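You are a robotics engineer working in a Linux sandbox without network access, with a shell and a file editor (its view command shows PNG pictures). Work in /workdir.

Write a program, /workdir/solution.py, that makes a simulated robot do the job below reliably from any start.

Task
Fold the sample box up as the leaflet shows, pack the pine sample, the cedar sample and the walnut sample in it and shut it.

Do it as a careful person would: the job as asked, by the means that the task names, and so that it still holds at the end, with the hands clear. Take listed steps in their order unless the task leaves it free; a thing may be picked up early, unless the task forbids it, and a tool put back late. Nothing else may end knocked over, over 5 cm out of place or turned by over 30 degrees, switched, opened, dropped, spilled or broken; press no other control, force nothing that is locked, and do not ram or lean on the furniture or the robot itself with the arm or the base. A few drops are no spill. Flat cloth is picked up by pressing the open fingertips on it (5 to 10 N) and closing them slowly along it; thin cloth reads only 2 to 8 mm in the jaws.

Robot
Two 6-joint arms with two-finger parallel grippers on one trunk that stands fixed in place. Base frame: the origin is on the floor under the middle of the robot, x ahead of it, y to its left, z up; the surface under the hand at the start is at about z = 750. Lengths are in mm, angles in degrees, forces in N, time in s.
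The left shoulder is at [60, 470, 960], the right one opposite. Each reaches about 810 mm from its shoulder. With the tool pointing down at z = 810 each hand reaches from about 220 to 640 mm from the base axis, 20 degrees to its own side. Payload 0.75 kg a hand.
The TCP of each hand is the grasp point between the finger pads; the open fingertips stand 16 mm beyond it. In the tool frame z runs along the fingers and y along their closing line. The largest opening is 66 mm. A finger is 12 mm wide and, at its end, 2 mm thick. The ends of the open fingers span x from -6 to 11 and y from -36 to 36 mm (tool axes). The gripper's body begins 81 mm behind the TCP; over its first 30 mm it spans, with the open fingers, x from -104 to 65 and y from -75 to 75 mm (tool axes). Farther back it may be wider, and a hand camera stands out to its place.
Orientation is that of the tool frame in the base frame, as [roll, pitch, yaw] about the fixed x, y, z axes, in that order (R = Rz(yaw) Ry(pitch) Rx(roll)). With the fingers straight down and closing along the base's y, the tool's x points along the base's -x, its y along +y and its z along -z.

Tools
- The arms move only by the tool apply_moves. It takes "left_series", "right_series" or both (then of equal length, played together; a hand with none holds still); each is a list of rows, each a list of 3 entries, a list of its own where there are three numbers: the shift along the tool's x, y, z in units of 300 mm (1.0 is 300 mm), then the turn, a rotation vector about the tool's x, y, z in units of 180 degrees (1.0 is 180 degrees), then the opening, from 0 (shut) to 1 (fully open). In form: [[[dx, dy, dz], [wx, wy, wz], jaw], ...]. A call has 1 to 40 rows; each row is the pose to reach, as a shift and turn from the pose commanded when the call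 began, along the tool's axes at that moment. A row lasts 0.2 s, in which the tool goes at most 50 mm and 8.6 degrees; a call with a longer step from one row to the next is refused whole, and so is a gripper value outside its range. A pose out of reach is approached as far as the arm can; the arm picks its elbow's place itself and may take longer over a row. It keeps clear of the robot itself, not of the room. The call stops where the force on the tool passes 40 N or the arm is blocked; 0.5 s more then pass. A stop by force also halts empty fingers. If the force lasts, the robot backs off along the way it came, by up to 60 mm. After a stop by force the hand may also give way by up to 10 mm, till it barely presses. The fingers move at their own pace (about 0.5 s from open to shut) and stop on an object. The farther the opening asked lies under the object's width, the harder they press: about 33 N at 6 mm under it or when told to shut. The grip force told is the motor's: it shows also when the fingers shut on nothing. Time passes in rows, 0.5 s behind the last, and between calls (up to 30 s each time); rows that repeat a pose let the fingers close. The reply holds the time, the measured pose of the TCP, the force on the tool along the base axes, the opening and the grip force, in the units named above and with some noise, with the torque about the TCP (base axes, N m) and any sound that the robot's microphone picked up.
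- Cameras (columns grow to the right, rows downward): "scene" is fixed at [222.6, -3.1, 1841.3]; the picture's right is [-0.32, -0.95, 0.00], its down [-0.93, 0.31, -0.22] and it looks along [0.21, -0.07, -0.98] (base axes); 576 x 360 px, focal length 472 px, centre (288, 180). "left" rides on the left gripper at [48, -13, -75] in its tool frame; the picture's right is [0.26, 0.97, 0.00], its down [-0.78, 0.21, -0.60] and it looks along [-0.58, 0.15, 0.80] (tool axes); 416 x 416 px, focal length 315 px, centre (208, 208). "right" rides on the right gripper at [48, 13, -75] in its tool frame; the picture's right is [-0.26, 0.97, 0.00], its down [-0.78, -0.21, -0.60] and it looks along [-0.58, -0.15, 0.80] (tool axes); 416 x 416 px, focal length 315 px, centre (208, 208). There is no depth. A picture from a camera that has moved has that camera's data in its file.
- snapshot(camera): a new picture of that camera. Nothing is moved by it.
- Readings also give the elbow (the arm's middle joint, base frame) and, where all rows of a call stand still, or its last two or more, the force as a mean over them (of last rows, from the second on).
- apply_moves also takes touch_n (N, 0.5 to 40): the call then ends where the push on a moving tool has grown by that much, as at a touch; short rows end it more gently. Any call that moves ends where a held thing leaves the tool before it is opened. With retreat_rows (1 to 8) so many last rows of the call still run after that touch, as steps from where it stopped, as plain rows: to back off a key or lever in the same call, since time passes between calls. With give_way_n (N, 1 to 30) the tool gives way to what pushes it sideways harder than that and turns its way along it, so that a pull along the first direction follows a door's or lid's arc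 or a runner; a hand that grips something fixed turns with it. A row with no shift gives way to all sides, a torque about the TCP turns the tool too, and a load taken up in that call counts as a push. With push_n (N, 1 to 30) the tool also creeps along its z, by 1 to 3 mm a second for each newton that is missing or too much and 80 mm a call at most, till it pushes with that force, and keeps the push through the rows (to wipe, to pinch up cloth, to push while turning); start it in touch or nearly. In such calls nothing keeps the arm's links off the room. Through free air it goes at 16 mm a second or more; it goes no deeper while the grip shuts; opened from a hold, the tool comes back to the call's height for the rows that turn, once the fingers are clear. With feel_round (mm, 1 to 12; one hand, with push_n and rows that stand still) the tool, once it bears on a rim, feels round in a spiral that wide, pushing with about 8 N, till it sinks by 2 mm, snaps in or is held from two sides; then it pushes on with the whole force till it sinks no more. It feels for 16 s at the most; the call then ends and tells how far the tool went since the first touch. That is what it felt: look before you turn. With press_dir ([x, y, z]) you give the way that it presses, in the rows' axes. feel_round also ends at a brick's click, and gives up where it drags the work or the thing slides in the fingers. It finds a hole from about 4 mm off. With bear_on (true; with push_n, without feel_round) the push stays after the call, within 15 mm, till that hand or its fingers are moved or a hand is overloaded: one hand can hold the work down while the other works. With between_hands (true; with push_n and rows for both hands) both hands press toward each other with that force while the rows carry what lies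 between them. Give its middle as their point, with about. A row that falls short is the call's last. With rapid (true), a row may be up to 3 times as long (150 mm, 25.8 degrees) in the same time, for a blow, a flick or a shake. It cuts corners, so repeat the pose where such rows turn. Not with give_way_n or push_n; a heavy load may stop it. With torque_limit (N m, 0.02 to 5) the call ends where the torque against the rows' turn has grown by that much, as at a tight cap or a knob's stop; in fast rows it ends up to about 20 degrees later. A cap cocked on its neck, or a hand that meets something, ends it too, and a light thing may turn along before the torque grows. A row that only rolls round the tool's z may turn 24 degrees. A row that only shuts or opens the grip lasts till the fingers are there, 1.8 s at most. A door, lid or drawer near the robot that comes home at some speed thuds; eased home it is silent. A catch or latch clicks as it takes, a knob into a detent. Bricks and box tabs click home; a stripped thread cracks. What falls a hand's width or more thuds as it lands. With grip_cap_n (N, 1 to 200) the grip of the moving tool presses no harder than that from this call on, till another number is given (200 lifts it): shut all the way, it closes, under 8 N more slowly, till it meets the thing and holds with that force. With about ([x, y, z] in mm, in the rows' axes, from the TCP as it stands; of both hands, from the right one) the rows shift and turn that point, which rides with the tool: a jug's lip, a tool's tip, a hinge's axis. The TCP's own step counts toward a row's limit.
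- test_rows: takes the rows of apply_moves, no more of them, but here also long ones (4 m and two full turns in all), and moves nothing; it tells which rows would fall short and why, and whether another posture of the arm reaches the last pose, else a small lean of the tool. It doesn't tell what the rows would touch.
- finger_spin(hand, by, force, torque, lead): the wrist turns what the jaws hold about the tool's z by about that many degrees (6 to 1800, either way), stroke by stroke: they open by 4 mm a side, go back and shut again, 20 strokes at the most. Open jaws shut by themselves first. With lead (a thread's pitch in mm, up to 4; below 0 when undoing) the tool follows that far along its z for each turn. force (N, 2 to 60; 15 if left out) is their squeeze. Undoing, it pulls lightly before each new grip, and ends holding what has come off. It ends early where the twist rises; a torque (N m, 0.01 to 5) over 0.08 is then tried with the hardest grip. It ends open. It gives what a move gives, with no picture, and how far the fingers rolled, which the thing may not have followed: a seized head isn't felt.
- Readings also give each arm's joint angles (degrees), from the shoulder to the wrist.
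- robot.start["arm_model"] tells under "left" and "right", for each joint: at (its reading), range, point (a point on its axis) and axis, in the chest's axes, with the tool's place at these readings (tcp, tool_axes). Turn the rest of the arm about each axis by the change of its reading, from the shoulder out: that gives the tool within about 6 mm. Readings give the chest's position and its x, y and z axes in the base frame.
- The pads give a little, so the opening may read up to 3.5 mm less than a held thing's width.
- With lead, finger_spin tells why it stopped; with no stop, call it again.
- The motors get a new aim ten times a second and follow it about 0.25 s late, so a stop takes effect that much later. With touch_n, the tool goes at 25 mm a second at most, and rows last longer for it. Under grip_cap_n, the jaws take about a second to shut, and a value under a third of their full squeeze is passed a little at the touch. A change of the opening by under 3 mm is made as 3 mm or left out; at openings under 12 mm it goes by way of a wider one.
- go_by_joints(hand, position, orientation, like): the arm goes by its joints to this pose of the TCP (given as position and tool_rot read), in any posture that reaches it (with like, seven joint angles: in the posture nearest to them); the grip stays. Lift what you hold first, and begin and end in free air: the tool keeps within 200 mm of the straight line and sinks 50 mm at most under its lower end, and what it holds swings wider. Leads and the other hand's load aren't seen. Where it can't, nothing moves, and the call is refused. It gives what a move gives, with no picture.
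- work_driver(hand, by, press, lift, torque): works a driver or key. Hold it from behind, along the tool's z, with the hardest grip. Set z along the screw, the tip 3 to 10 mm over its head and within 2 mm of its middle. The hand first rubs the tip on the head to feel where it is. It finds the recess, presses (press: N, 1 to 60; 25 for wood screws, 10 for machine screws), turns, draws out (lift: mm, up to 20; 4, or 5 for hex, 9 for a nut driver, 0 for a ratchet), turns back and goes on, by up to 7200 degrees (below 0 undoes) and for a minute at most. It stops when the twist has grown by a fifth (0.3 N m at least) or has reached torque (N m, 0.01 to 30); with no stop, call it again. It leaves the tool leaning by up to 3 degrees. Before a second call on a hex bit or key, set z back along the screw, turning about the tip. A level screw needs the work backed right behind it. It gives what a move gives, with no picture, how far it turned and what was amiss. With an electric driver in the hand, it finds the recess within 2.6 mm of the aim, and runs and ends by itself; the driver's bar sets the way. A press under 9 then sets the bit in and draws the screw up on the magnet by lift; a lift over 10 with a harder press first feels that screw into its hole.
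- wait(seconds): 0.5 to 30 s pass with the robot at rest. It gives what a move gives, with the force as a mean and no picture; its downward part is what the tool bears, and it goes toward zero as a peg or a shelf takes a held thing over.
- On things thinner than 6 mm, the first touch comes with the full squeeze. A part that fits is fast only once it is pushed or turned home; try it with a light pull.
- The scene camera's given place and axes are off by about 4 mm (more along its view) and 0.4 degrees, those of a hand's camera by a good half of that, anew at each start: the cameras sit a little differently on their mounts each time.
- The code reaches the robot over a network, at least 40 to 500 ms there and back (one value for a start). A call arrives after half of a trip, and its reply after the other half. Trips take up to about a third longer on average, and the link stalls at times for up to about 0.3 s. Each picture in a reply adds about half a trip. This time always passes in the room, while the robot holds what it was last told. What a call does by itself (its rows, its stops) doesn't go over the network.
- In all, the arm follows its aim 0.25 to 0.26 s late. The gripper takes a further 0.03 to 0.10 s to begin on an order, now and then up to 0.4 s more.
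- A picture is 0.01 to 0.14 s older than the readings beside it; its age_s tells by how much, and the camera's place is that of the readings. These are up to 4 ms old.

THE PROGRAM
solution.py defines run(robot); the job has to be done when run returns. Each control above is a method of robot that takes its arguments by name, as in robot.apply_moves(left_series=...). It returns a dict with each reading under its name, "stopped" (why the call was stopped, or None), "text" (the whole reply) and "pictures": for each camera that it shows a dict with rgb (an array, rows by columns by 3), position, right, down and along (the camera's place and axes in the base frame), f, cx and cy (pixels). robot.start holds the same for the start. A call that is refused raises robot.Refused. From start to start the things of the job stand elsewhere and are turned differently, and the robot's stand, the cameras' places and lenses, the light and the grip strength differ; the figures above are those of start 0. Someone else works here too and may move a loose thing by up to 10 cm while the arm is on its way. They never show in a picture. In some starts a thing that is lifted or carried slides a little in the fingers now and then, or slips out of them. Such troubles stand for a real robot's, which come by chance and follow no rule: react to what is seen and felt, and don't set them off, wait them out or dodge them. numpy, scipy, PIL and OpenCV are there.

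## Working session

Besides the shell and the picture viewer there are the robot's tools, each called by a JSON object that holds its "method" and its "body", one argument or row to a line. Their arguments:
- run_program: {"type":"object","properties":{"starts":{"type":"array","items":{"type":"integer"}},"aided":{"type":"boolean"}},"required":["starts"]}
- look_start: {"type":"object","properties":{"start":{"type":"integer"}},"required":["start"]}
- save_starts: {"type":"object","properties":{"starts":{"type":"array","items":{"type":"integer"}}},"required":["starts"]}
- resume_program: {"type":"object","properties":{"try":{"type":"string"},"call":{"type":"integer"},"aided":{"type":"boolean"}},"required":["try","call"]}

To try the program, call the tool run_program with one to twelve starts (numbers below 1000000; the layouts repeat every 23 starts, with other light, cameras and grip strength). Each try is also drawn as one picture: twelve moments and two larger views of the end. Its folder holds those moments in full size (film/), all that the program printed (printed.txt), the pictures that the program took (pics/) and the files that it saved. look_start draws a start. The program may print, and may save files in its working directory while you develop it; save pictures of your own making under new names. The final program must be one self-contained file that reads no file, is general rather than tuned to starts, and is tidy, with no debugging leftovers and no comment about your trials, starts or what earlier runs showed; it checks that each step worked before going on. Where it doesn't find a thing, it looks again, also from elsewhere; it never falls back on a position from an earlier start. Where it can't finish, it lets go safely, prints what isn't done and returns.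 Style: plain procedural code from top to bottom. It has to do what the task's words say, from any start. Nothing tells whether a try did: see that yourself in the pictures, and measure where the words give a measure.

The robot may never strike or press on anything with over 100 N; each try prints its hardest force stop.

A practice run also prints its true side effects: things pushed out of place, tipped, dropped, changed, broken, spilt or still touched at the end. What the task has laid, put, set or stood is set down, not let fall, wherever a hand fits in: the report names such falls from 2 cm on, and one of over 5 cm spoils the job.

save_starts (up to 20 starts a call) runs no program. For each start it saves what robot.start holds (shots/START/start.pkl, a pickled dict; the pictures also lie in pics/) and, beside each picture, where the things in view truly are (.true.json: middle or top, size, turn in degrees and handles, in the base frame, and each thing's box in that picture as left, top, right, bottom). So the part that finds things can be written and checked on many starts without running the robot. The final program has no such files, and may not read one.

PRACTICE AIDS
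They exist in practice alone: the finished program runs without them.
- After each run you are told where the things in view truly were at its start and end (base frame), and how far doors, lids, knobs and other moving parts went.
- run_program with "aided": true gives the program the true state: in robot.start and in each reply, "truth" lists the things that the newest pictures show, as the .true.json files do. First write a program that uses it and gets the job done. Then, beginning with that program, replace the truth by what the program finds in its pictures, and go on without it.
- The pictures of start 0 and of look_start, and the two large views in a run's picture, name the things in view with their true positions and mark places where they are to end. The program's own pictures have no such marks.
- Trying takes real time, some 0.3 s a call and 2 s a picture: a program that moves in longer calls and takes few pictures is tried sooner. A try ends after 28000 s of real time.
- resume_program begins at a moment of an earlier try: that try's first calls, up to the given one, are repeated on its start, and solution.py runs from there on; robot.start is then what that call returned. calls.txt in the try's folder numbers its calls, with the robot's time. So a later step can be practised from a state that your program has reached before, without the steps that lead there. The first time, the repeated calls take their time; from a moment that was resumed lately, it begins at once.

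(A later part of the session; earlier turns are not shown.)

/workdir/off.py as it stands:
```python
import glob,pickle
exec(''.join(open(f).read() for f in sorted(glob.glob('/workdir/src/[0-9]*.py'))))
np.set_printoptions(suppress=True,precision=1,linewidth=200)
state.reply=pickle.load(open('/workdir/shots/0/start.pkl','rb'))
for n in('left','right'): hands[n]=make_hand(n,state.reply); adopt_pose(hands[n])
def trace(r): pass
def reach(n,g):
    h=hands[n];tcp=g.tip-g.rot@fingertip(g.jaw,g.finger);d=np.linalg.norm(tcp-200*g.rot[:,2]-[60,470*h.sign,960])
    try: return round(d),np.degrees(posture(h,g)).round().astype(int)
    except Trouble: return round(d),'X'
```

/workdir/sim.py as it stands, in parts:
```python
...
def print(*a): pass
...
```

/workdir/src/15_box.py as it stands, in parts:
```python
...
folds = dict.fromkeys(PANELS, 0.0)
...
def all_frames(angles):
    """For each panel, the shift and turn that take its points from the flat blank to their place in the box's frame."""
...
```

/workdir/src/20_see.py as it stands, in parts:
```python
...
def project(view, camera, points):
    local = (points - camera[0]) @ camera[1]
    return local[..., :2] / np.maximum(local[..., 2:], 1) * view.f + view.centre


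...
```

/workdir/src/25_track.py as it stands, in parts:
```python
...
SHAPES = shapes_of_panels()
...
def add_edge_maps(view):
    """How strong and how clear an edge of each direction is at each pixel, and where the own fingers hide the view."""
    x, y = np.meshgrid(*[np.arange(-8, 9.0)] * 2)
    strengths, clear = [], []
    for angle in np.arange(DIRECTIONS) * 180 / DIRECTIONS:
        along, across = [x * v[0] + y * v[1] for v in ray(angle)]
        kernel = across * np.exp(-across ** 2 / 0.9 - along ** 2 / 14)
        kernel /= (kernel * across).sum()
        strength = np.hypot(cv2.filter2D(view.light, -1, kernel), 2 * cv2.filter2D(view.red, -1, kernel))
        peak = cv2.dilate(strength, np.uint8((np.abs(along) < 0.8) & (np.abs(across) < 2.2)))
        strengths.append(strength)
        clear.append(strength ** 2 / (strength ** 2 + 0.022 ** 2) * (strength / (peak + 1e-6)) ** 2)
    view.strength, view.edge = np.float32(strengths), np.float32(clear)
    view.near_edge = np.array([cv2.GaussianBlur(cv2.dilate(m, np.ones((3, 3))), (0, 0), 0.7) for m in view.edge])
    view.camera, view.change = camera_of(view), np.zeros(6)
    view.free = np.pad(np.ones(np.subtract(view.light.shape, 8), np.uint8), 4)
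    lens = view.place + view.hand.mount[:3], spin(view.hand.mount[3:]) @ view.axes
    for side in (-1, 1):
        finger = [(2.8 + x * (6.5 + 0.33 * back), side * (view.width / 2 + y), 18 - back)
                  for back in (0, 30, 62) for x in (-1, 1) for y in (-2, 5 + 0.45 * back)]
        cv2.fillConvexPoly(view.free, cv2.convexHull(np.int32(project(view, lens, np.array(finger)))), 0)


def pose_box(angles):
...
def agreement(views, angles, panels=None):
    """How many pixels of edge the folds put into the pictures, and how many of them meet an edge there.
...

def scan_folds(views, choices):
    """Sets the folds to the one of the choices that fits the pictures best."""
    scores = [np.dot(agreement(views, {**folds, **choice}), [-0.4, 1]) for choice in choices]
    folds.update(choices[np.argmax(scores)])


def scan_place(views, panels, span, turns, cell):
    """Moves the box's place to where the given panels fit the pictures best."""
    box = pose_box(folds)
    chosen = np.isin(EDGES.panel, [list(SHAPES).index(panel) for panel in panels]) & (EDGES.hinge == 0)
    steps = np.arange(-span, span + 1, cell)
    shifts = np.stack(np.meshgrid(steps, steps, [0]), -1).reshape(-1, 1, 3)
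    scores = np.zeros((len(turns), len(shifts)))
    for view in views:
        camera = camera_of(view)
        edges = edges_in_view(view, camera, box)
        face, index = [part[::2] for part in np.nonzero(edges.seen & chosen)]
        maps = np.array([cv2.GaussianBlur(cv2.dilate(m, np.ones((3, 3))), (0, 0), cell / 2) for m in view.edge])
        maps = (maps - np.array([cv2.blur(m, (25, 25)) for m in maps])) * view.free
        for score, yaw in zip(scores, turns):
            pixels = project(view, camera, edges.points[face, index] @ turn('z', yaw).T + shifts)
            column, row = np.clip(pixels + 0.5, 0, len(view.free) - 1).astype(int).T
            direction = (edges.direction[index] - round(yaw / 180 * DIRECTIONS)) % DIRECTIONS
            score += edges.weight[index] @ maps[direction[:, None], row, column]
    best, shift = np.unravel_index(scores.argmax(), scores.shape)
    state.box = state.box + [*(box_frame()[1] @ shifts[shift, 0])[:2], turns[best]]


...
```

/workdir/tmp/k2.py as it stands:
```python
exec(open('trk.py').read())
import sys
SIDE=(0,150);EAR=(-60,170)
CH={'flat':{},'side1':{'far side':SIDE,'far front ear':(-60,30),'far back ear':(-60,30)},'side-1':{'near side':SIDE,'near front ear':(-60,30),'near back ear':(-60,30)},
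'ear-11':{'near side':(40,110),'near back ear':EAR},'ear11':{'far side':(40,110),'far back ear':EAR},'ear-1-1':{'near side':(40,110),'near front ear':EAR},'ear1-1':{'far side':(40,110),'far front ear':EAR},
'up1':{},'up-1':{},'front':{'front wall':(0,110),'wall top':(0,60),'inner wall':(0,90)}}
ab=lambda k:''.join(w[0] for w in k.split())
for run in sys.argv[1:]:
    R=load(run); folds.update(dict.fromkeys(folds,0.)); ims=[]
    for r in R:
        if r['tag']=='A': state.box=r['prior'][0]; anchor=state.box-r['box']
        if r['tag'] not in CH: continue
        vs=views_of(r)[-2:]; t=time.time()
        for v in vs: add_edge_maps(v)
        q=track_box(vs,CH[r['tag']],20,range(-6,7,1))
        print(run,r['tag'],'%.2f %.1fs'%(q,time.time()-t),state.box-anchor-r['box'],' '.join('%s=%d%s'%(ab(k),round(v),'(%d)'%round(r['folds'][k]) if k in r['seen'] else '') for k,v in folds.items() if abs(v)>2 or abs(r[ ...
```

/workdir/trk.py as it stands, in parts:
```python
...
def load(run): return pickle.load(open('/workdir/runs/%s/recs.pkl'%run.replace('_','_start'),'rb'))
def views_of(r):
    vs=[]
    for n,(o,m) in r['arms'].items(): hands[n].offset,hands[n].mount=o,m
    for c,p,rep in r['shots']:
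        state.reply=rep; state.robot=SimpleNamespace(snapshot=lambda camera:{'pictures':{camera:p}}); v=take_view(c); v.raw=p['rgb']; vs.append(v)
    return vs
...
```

```bash
cd /workdir; for s in 14 22 9; do echo "--- $s"; awk '/== up-1/{f=1} /== front/{f=0} f' runs/062_start$s/log.txt | cut -c1-210 | sed 's/ | l\* /|l* /' | sed -n '5,14p'; done; cat sim.py tmp/t6.py
```

```text
--- 14
#178 315s prise|l* [-4 71 5] e[-0.3 0.4 -0.2] F[0 -2 15] 15 w0.0/23 | r [-1 -205 85] e[-0.6 0.7 0.4] F[1 1 4] 4 w64.0/0
#179 316s prise|l* [-4 71 5] e[-0.3 0.5 -0.2] F[2 -2 16] 16 w0.0/23 | r [-2 -208 0] e[-2. -1.5 -0.4] F[-1 -1 10] 10 w64.0/0
#180 318s prise|l* [-4 73 4] e[-0.6 3.2 -0.5] F[1 0 20] 20 w0.0/23 | r [1 -195 0] e[0.5 2.7 0.1] F[0 -11 3] 12 w65.3/4
#181 323s prise|l* [-4 75 4] e[-0.3 4.4 -0.7] F[2 0 19] 19 w0.0/22 | r [0 -170 46] e[0.2 4. 2.2] F[-5 -16 8] 19 w64.9/3
rim [23.8 46.2] 51.98521116029492
#182 325s prise|l* [-4 75 4] e[-0.3 4.3 -0.7] F[0 0 19] 19 w0.0/22 | r [0 -206 13] e[-0.3 1.4 0.5] F[2 3 2] 4 w64.0/0
#183 328s raise_front|l* [-4 75 4] e[-0.3 4.3 -0.7] F[1 1 19] 19 w0.0/23 | r [3 -163 17] e[3.4 -3.9 0.8] F[-7 -8 2] 10 w46.2/0
#184 328s raise_front|l* [-4 75 4] e[-0.3 4.3 -0.6] F[1 0 19] 19 w0.0/23 | r [2 -161 16] e[1.7 -2.2 -0.8] F[1 1 2] 3 w20.5/0
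#185 330s raise_front|l* [-4 74 4] e[-0.5 4. -0.6] F[0 -1 18] 18 w0.0/23 | r [1 -154 19] e[0.6 4.9 2.7] F[4 7 1] 8 w2.0/33
#186 332s raise_front|l* [-4 74 5] e[-0.2 3.9 0.6] F[0 0 21] 21 w0.0/23 | r [1 -134 65] e[0.6 2.4 7.1] F[-8 -13 -2] 15 w1.8/33
--- 22
#185 342s prise|l* [-4 70 3] e[-0.1 0.2 -0.3] F[6 -4 15] 17 w0.0/25 | r [-1 -207 86] e[-0.8 -1. 1. ] F[2 1 2] 3 w65.6/0
#186 344s prise|l* [-4 70 3] e[0. 0.3 -0.4] F[6 -5 15] 17 w0.0/25 | r [-1 -210 0] e[-1.2 -3.7 -0.3] F[3 2 11] 12 w65.9/1
#187 346s prise|l* [-4 72 3] e[-0.2 1.7 -0.2] F[5 -3 17] 18 w0.0/24 | r [-3 -196 0] e[-3.3 2.4 -0.4] F[-6 -17 3] 18 w65.9/1
#188 351s prise|l* [-3 74 3] e[0.1 3.6 -0.4] F[2 -1 18] 18 w0.0/24 | r [-18 -155 43] e[-18.2 18.4 -1. ] F[-6 -8 2] 10 w65.6/0
rim [ 9.3 43. ] 43.98912956905636
#189 353s prise|l* [-3 74 3] e[0.1 3.6 -0.4] F[2 -1 18] 18 w0.0/24 | r [-1 -206 13] e[-1.1 0.9 1.4] F[1 3 2] 3 w65.6/0
#190 356s raise_front|l* [-3 74 3] e[0.1 3.6 -0.4] F[2 -1 19] 19 w0.0/24 | r [-1 -159 17] e[-0.5 0. 0.4] F[-6 -7 3] 10 w46.2/0
#191 357s raise_front|l* [-3 74 3] e[0.1 3.6 -0.4] F[2 -2 18] 18 w0.0/25 | r [2 -160 17] e[1.9 -1.3 0.1] F[1 -1 2] 2 w19.2/0
#192 358s raise_front|l* [-3 74 3] e[0.1 3.6 -0.4] F[0 -1 19] 19 w0.0/25 | r [0 -159 16] e[-0. -0.2 -0.1] F[3 3 2] 5 w0.0/24
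#193 361s raise_front|l* [-3 74 3] e[0.1 3.6 -0.4] F[2 -1 19] 19 w0.0/24 | r [-3 -127 70] e[-3.4 9.9 11.7] F[-8 -10 3] 14 w0.0/24
--- 9
#176 313s prise|l* [-5 72 3] e[-0.2 0.3 -0.3] F[5 -4 14] 15 w0.0/26 | r [0 -206 84] e[-0.2 -0. -0.6] F[0 0 1] 1 w65.8/0
#177 315s prise|l* [-5 72 3] e[-0.1 0.4 -0.4] F[5 -5 14] 16 w0.0/26 | r [-3 -209 -2] e[-3.4 -2.9 -1.8] F[1 2 9] 9 w65.9/1
#178 316s prise|l* [-5 74 2] e[-0.1 2.7 -0.8] F[3 -1 18] 18 w0.0/26 | r [-3 -197 -2] e[-2.8 1.3 -1.7] F[-8 -17 5] 20 w66.0/1
#179 322s prise|l* [-4 77 2] e[0.1 4.8 -0.7] F[1 1 18] 18 w0.0/26 | r [-2 -169 46] e[-2. 5.1 2. ] F[-6 -15 7] 17 w66.0/1
rim [22.6 46.1] 51.34163533832927
#180 324s prise|l* [-4 76 2] e[0. 4.7 -0.7] F[0 1 19] 19 w0.0/26 | r [-2 -207 14] e[-1.9 0.4 2.2] F[2 3 2] 4 w65.8/0
#181 326s raise_front|l* [-4 76 2] e[0. 4.7 -0.7] F[0 1 18] 18 w0.0/26 | r [3 -163 16] e[2.7 -4.4 -0.6] F[-6 -5 0] 8 w46.0/1
#182 327s raise_front|l* [-4 77 2] e[0.1 4.9 -0.6] F[0 1 19] 19 w0.0/26 | r [1 -161 15] e[1.3 -2.3 -1.4] F[4 2 0] 5 w20.2/0
#183 329s raise_front|l* [-5 76 2] e[-0.1 4.5 -0.6] F[0 -1 18] 18 w0.0/26 | r [0 -155 18] e[0.2 3.6 1.7] F[7 7 0] 10 w1.9/33
#184 331s raise_front|l* [-4 77 4] e[0.4 4.9 1.1] F[0 3 23] 23 w0.0/26 | r [2 -144 60] e[2. -7.2 2.1] F[-13 -19 0] 23 w1.9/33
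"""Kinematic dry run: from sim import *; step('name', lambda: ...)"""
exec(open('/workdir/off.py').read())
from scipy.spatial import cKDTree
def cloud(x,y,z,d=12):
    g=np.stack(np.meshgrid(*[np.linspace(a,b,max(2,int(abs(b-a)/d)+1)) for a,b in(x,y,z)]),-1).reshape(-1,3); return g
BODY=np.vstack([cloud((-15,20),(-75,75),(-111,-81)),cloud((45,65),(-22,22),(-90,-65)),cloud((-104,-55),(-28,28),(-125,-90)),cloud((-30,30),(-30,30),(-225,-111),20)])
def fingers(jaw):
    P=[]
    for z in np.arange(16,-81,-8.):
        d=16-z;w=min(25,4.7+.29*d)
        for s in(-1,1):
            for x in(-w,0,w):
                for y in(d*.07,2+min(d,60)*.34): P.append([2.8+x,s*(jaw*33+y),z])
    return np.array(P)
EXT={'far side':((88,137),(-89,89)),'near side':((-137,-88),(-89,89)),'far front ear':((89,135),(-147,-89)),'near front ear':((-135,-89),(-147,-89)),'far back ear':((89,135),(89,147)),'near back ear':((-135,-89),(89,147)),'front wall':((-88,88),(-142,-92)),'inner wall':((-82,82),(-198,-150)),'back wall':((-88,88),(92,142)),'lid':((-81,81),(143,316)),'flap':((-72,72),(316,358)),'far wing':((82,125),(180,300)),'near wing':((-125,-82),(180,300))}
LOG={}
def log(*a): pass
def note(k,v,lo=True):
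    LOG[k]=v if k not in LOG else (min if lo else max)(LOG[k],v)
def put(h,q,goal):
    tcp,rot,_,p=forward(h,q);n=h.name;h.q=q;h.aim=goal;h.order=(tcp,rot)
    state.reply[n+'_position']=tcp;state.reply[n+'_tool_rot']=Rotation.from_matrix(rot).as_euler('xyz',degrees=True);state.reply[n+'_joint angles']=np.degrees(np.insert(q,2,0));state.reply[n+'_width']=goal.jaw*66
    h.body=tcp+BODY@rot.T;h.all=np.vstack([h.body,tcp+fingers(goal.jaw)@rot.T])
    h.arm=np.linspace(p[2],p[4],12)
def check(h):
    n=h.name[0];d=np.degrees(h.q);_,_,_,p=forward(h,h.q)
    note(n+' reach',np.linalg.norm(p[4]-p[1]),0);note(n+' j5lo',d[4]);note(n+' j5hi',d[4],0);note(n+' j4',abs(d[3]),0);note(n+' j6',abs(d[5]),0)
    A=h.all;note(n+' plat',np.maximum(A[:,0]-180,A[:,2]-833).min());note(n+' xmax',(A[:,0]-.7*(A[:,2]-750)).max(),0);note(n+' zbody',h.body[:,2].min()-750)
    o,ax=box_frame();C=np.vstack([on_panel(k,cloud(*v,(1.5,1.6),10)) for k,v in EXT.items()])@ax.T+o
    note(n+' card',cKDTree(C).query(h.body)[0].min())
def send(rows,**k):
    for i in range(max(len(r) for r in rows.values())):
        for n,r in rows.items():
            h=hands[n];g=r[i][1];put(h,joints_for(h,g,h.q),g);check(h)
        a,b=hands.values();d=cKDTree(a.all).query(b.all)[0]
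        if d.min()<LOG.get('hands',1e9): LOG['at']=((b.all[d.argmin()]-box_frame()[0])@box_frame()[1]).round(),tip_now(a).round(),tip_now(b).round()
        note('hands',d.min());note('arms',min(cKDTree(np.vstack([a.all,a.arm])).query(b.arm)[0].min(),cKDTree(b.all).query(a.arm)[0].min())-35)
    note('rows',LOG.get('rows',0)+i+1,0)
def place(n,g): put(hands[n],posture(hands[n],g),g)
def pause(s): pass
def truth(*a): pass
def save(*a): pass
def keep(*a): pass
def cheat(*a): pass
_print=print
def print(*a): pass
def step(name,f):
    LOG.clear()
    try: f()
    except Trouble as e: _print('TROUBLE',e)
    out=name+': '
    for n in'lr':
        if n+' reach' in LOG: out+='%s[reach %d j5 %d..%d j4 %d j6 %d plat %d xmax %d zbody %d card %d] '%(n,*[LOG[n+' '+k] for k in('reach','j5lo','j5hi','j4','j6','plat','xmax','zbody','card')])
    _print(out+'hands %d arms %d rows %d'%(LOG.get('hands',-1),LOG.get('arms',-1),LOG.get('rows',0)),*(LOG.get('at',()) if LOG.get('hands',99)<20 else ()))
state.box=np.array([418,90,0.])
place('left',aim((0,190,110),lean(-90,30,-90),1));place('right',aim((0,-130,110),lean(90,25,90),1))
def travel(n,g): place(n,g)
exec(open('sim.py').read())
def take_view(n): pass
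def record(*a): pass
def settle(*a): pass
import json
for n in hands: place(n,aside(n))
step('look',look)
for side in (1,-1):
    step('side',lambda:fold_side(side)); folds['far side' if side==1 else 'near side']=85; step('look',look)
for end in (1,-1):
    for side in (-1,1): step('ear',lambda:(fold_ear(side,end),look()))
for side in (1,-1): step('up',lambda:(right_side(side),look()))
step('front',lambda:(raise_front(),look()))
folds.update({'front wall':90,'wall top':90,'inner wall':90})
step('lock',lambda:(roll_front(),lock_front(),look()))
step('lid',raise_lid); folds.update({'back wall':41,'lid':17}); step('shift',lambda:(shift_box((405,60,10)),leave_front(),look()))
for side in (1,-1):
    step('wing',lambda:fold_wing(side)); folds['far wing' if side==1 else 'near wing']=88; step('look',look)
step('flap',fold_flap); folds.update({'back wall':8,'lid':15,'flap':58}); step('shift',lambda:(shift_box((396,40,0)),leave_front(),look()))
step('sv',lambda:[move(right=view_aim('right',t,400,lean(0,0,20))) for t in((400,-260),(520,-260))])
for s in range(23):
    T={}
    for f in glob.glob(f'shots/{s}/pics/*.true.json'):
        for t in json.load(open(f))['things']: T[t['name']]=t
    out=[]
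    for k in('pine','cedar','walnut'):
        if k+' sample' in T:
            t=T[k+' sample'];h=t['yaw']%180;out.append(reach('right',room_aim([*t['centre'][:2],766],lean(h,20,h),.56))[0]);out.append(reach('right',room_aim([*t['centre'][:2],860],lean(h,20,h),.56))[0])
    _print(s,out,end='; ')
_print()
step('pack',lambda:(pack([571,-342,-80],38),make_room(),look()))
step('shut',shut_lid); folds.update({'back wall':90,'lid':90}); step('look',look)
```

```bash
cd /workdir; cat > tmp/k4.py <<'E'
exec(open('trk.py').read())
for run in('062_14','062_22','062_9','061_1','061_7'):
    R=load(run)
    for r in R:
        if r['tag'] not in('flat','side-1','front'): continue
        out=[]
        for v in views_of(r)[-2:]:
            add_edge_maps(v); m=(v.clear>0)&(v.free>0); x=v.red[m]
            lo=np.percentile(x,15); t=np.median(x[x<lo+.12]); c=np.median(x[x>lo+.25])
            out.append('%.2f table %.2f card +%.2f (%.2f..%.2f) share %.2f'%(lo,t,c-t,*(np.percentile(x[x>lo+.25],[5,95])-t),np.mean(x<lo+.12)))
        print(run,r['tag'],*out,sep=' | ')
E
python3 tmp/k4.py
```

```text
062_14 | flat | 0.37 table 0.38 card +0.34 (0.31..0.38) share 0.44 | 0.41 table 0.41 card +0.34 (0.31..0.36) share 0.38
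062_14 | side-1 | 0.37 table 0.38 card +0.34 (0.30..0.38) share 0.50 | 0.41 table 0.42 card +0.34 (0.29..0.40) share 0.46
062_14 | front | 0.37 table 0.38 card +0.34 (0.30..0.40) share 0.48 | 0.41 table 0.42 card +0.35 (0.29..0.42) share 0.65
062_22 | flat | 0.44 table 0.45 card +0.34 (0.31..0.36) share 0.43 | 0.38 table 0.39 card +0.34 (0.30..0.37) share 0.39
062_22 | side-1 | 0.44 table 0.45 card +0.34 (0.30..0.37) share 0.50 | 0.38 table 0.39 card +0.34 (0.29..0.43) share 0.47
062_22 | front | 0.44 table 0.45 card +0.34 (0.31..0.38) share 0.51 | 0.37 table 0.39 card +0.34 (0.30..0.41) share 0.50
062_9 | flat | 0.38 table 0.38 card +0.34 (0.31..0.38) share 0.42 | 0.40 table 0.40 card +0.33 (0.30..0.35) share 0.37
062_9 | side-1 | 0.38 table 0.38 card +0.35 (0.32..0.40) share 0.48 | 0.40 table 0.41 card +0.34 (0.30..0.47) share 0.45
062_9 | front | 0.38 table 0.38 card +0.35 (0.31..0.45) share 0.47 | 0.40 table 0.41 card +0.34 (0.30..0.44) share 0.45
061_1 | flat | 0.51 table 0.52 card +0.34 (0.31..0.36) share 0.36 | 0.49 table 0.49 card +0.34 (0.31..0.37) share 0.37
061_1 | side-1 | 0.51 table 0.52 card +0.34 (0.31..0.38) share 0.41 | 0.49 table 0.49 card +0.34 (0.31..0.38) share 0.43
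061_7 | flat | 0.46 table 0.46 card +0.35 (0.32..0.38) share 0.37 | 0.44 table 0.44 card +0.34 (0.30..0.36) share 0.35
061_7 | side-1 | 0.45 table 0.46 card +0.35 (0.31..0.38) share 0.41 | 0.44 table 0.45 card +0.34 (0.31..0.45) share 0.42
```

```bash
cd /workdir; python3 - <<'E'
s=open('src/25_track.py').read()
a=s.index('def scan_folds'); b=s.index('def scan_place')
s=s[:a]+'''def card_covered(views, angles):
    """The area of card, less that of bare table, which the box covers in the pictures at the given folds."""
    frames, area = all_frames(angles), 0
    for view in views:
        cover = np.zeros(view.card.shape, np.uint8)
        for corners, (origin, axes) in zip(SHAPES.values(), frames.values()):
            pixels = project(view, view.camera, origin + corners @ axes[:, :2].T + 1.5 * axes[:, 2])
            cv2.fillPoly(cover, [np.int32(np.clip(pixels, -2000, 2000) * 8)], 1, shift=3)
        area += cv2.mean(view.card, cover)[0] * cv2.countNonZero(cover)
    return area


def scan_folds(views, choices):
    """Sets the folds to the one of the choices that fits the pictures best."""
    scores = [np.dot(agreement(views, {**folds, **choice}), [-0.4, 1]) + 0.08 * card_covered(views, {**folds, **choice})
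              for choice in choices]
    folds.update(choices[np.argmax(scores)])


'''+s[b:]
s=s.replace('''np.array(finger)))), 0)
''','''np.array(finger)))), 0)
    view.card = np.float32(np.clip((view.red - np.percentile(view.red[view.clear > 0], 15) - 0.18) / 0.1, -1, 1) * view.free)
''')
s=s.replace("(6.5 + 0.33 * back), side * (view.width / 2 + y), 18 - back)","(6 + 0.31 * back), side * (view.width / 2 + y), 17 - back)").replace("for y in (-2, 5 + 0.45 * back)","for y in (-1, 4 + 0.42 * back)")
open('src/25_track.py','w').write(s)
E
python3 tmp/k2.py 062_14 062_22 062_9
```

```text
062_14 flat 0.94 1.1s [ 1.6 -2.   0.1] 
062_14 side1 0.93 2.2s [ 1.3 -1.3  0.1] fs=85 ffe=-7(-6) fbe=-8(-6)
062_14 side-1 0.90 3.3s [ 1.6 -2.3  0.2] fs=85 ns=85 ffe=-7(-6) nfe=-13(-12) fbe=-7(-6) nbe=-13(-12)
062_14 ear-11 0.91 3.0s [ 1.9 -2.2  0.1] fs=85 ns=77 ffe=-7(-6) nfe=-13(-12) fbe=-7(-6) nbe=89(91)
062_14 ear11 0.91 3.1s [ 0.8 -2.5  0.2] fs=72 ns=78 ffe=-7(-6) nfe=-13(-12) fbe=84(86) nbe=88(91)
062_14 ear-1-1 0.92 3.2s [ 0.8 -1.4  0.1] fs=72 ns=72 ffe=-7(-6) nfe=88(86) fbe=85(86) nbe=89(91)
062_14 ear1-1 0.92 2.8s [ 1.5 -1.2  0.2] fs=63 ns=73 ffe=90(90) nfe=87(86) fbe=84(86) nbe=89(91)
062_14 up1 0.91 2.3s [ 1.3 -1.7  0. ] fs=71 ns=72 ffe=86(86) nfe=86(86) fbe=85(86) nbe=89(91)
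062_14 up-1 0.90 2.1s [ 1.1 -1.2  0.1] fs=71 ns=86 ffe=86(86) nfe=87(86) fbe=84(86) nbe=90(91)
062_14 front 0.89 3.3s [ 1.6 -1.3  0.7] fs=71 ns=85 ffe=89(88) nfe=88(86) fbe=84(86) nbe=89(91) fw=47(44) wt=34(17) iw=-16(10)
062_22 flat 0.94 1.1s [-1.7  0.6  0.2] 
062_22 side1 0.93 2.3s [-1.9  1.   0.7] fs=83 fbe=-2(-1)
062_22 side-1 0.90 3.0s [-2.4  1.8  0.8] fs=83 ns=85 nfe=-11(-10) fbe=-2(-1) nbe=-11(-10)
062_22 ear-11 0.90 3.0s [-1.7  1.1  0.7] fs=83 ns=78 nfe=-12(-10) fbe=-2(-1) nbe=90(91)
062_22 ear11 0.90 2.9s [-2.1  1.9  0.8] fs=70 ns=77 nfe=-11(-10) fbe=86(88) nbe=89(91)
062_22 ear-1-1 0.91 2.9s [-1.4  1.4  0.7] fs=70 ns=72 nfe=87(85) fbe=86(88) nbe=90(91)
062_22 ear1-1 0.91 3.3s [-2.4  1.8 -0.2] fs=64 ns=72 ffe=-3(-2) nfe=86(85) fbe=86(88) nbe=89(91)
062_22 up1 0.91 2.6s [-1.6  1.7 -0.2] fs=75 ns=72 ffe=-3(-2) nfe=86(85) fbe=86(88) nbe=90(91)
062_22 up-1 0.91 2.5s [-1.9  1.4 -0.1] fs=74 ns=85 ffe=-3(-1) nfe=86(85) fbe=85(88) nbe=89(91)
062_22 front 0.90 3.2s [-2.2  1.2  0.5] fs=74 ns=85 ffe=-3(-1) nfe=86(85) fbe=85(87) nbe=89(91) fw=2(0) iw=-4(0)
062_9 flat 0.94 1.0s [-0.2 -1.9  0. ] 
062_9 side1 0.94 2.5s [-0.4 -0.7  0.9] fs=82
062_9 side-1 0.91 2.6s [-0.1 -1.8 -0.1] fs=82 ns=85 nfe=-12(-11) nbe=-12(-11)
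062_9 ear-11 0.91 2.7s [ 0.4 -1.4  0. ] fs=82 ns=79 nfe=-12(-11) nbe=90(93)
062_9 ear11 0.91 2.7s [-0.2 -0.8  0.1] fs=65 ns=78 nfe=-12(-11) fbe=55(56) nbe=90(93)
062_9 ear-1-1 0.92 2.8s [-0.6 -1.5 -0. ] fs=65 ns=70 nfe=86(85) fbe=55(56) nbe=90(93)
062_9 ear1-1 0.92 2.9s [ 0.5 -1.6 -0.1] fs=55 ns=70 ffe=-2(-1) nfe=86(85) fbe=55(57) nbe=91(93)
062_9 up1 0.92 2.5s [ 0.2 -1.   0.9] fs=57 ns=70 ffe=-2(-1) nfe=86(85) fbe=55(57) nbe=91(93)
062_9 up-1 0.91 2.2s [ 0.3 -1.6 -0.1] fs=57 ns=85 ffe=-2(-1) nfe=87(85) fbe=55(57) nbe=90(93)
062_9 front 0.89 3.3s [-0.5 -0.5  0.4] fs=56 ns=86 ffe=-2(-1) nfe=86(85) fbe=55(57) nbe=90(93) wt=36(40) iw=10(7)
```

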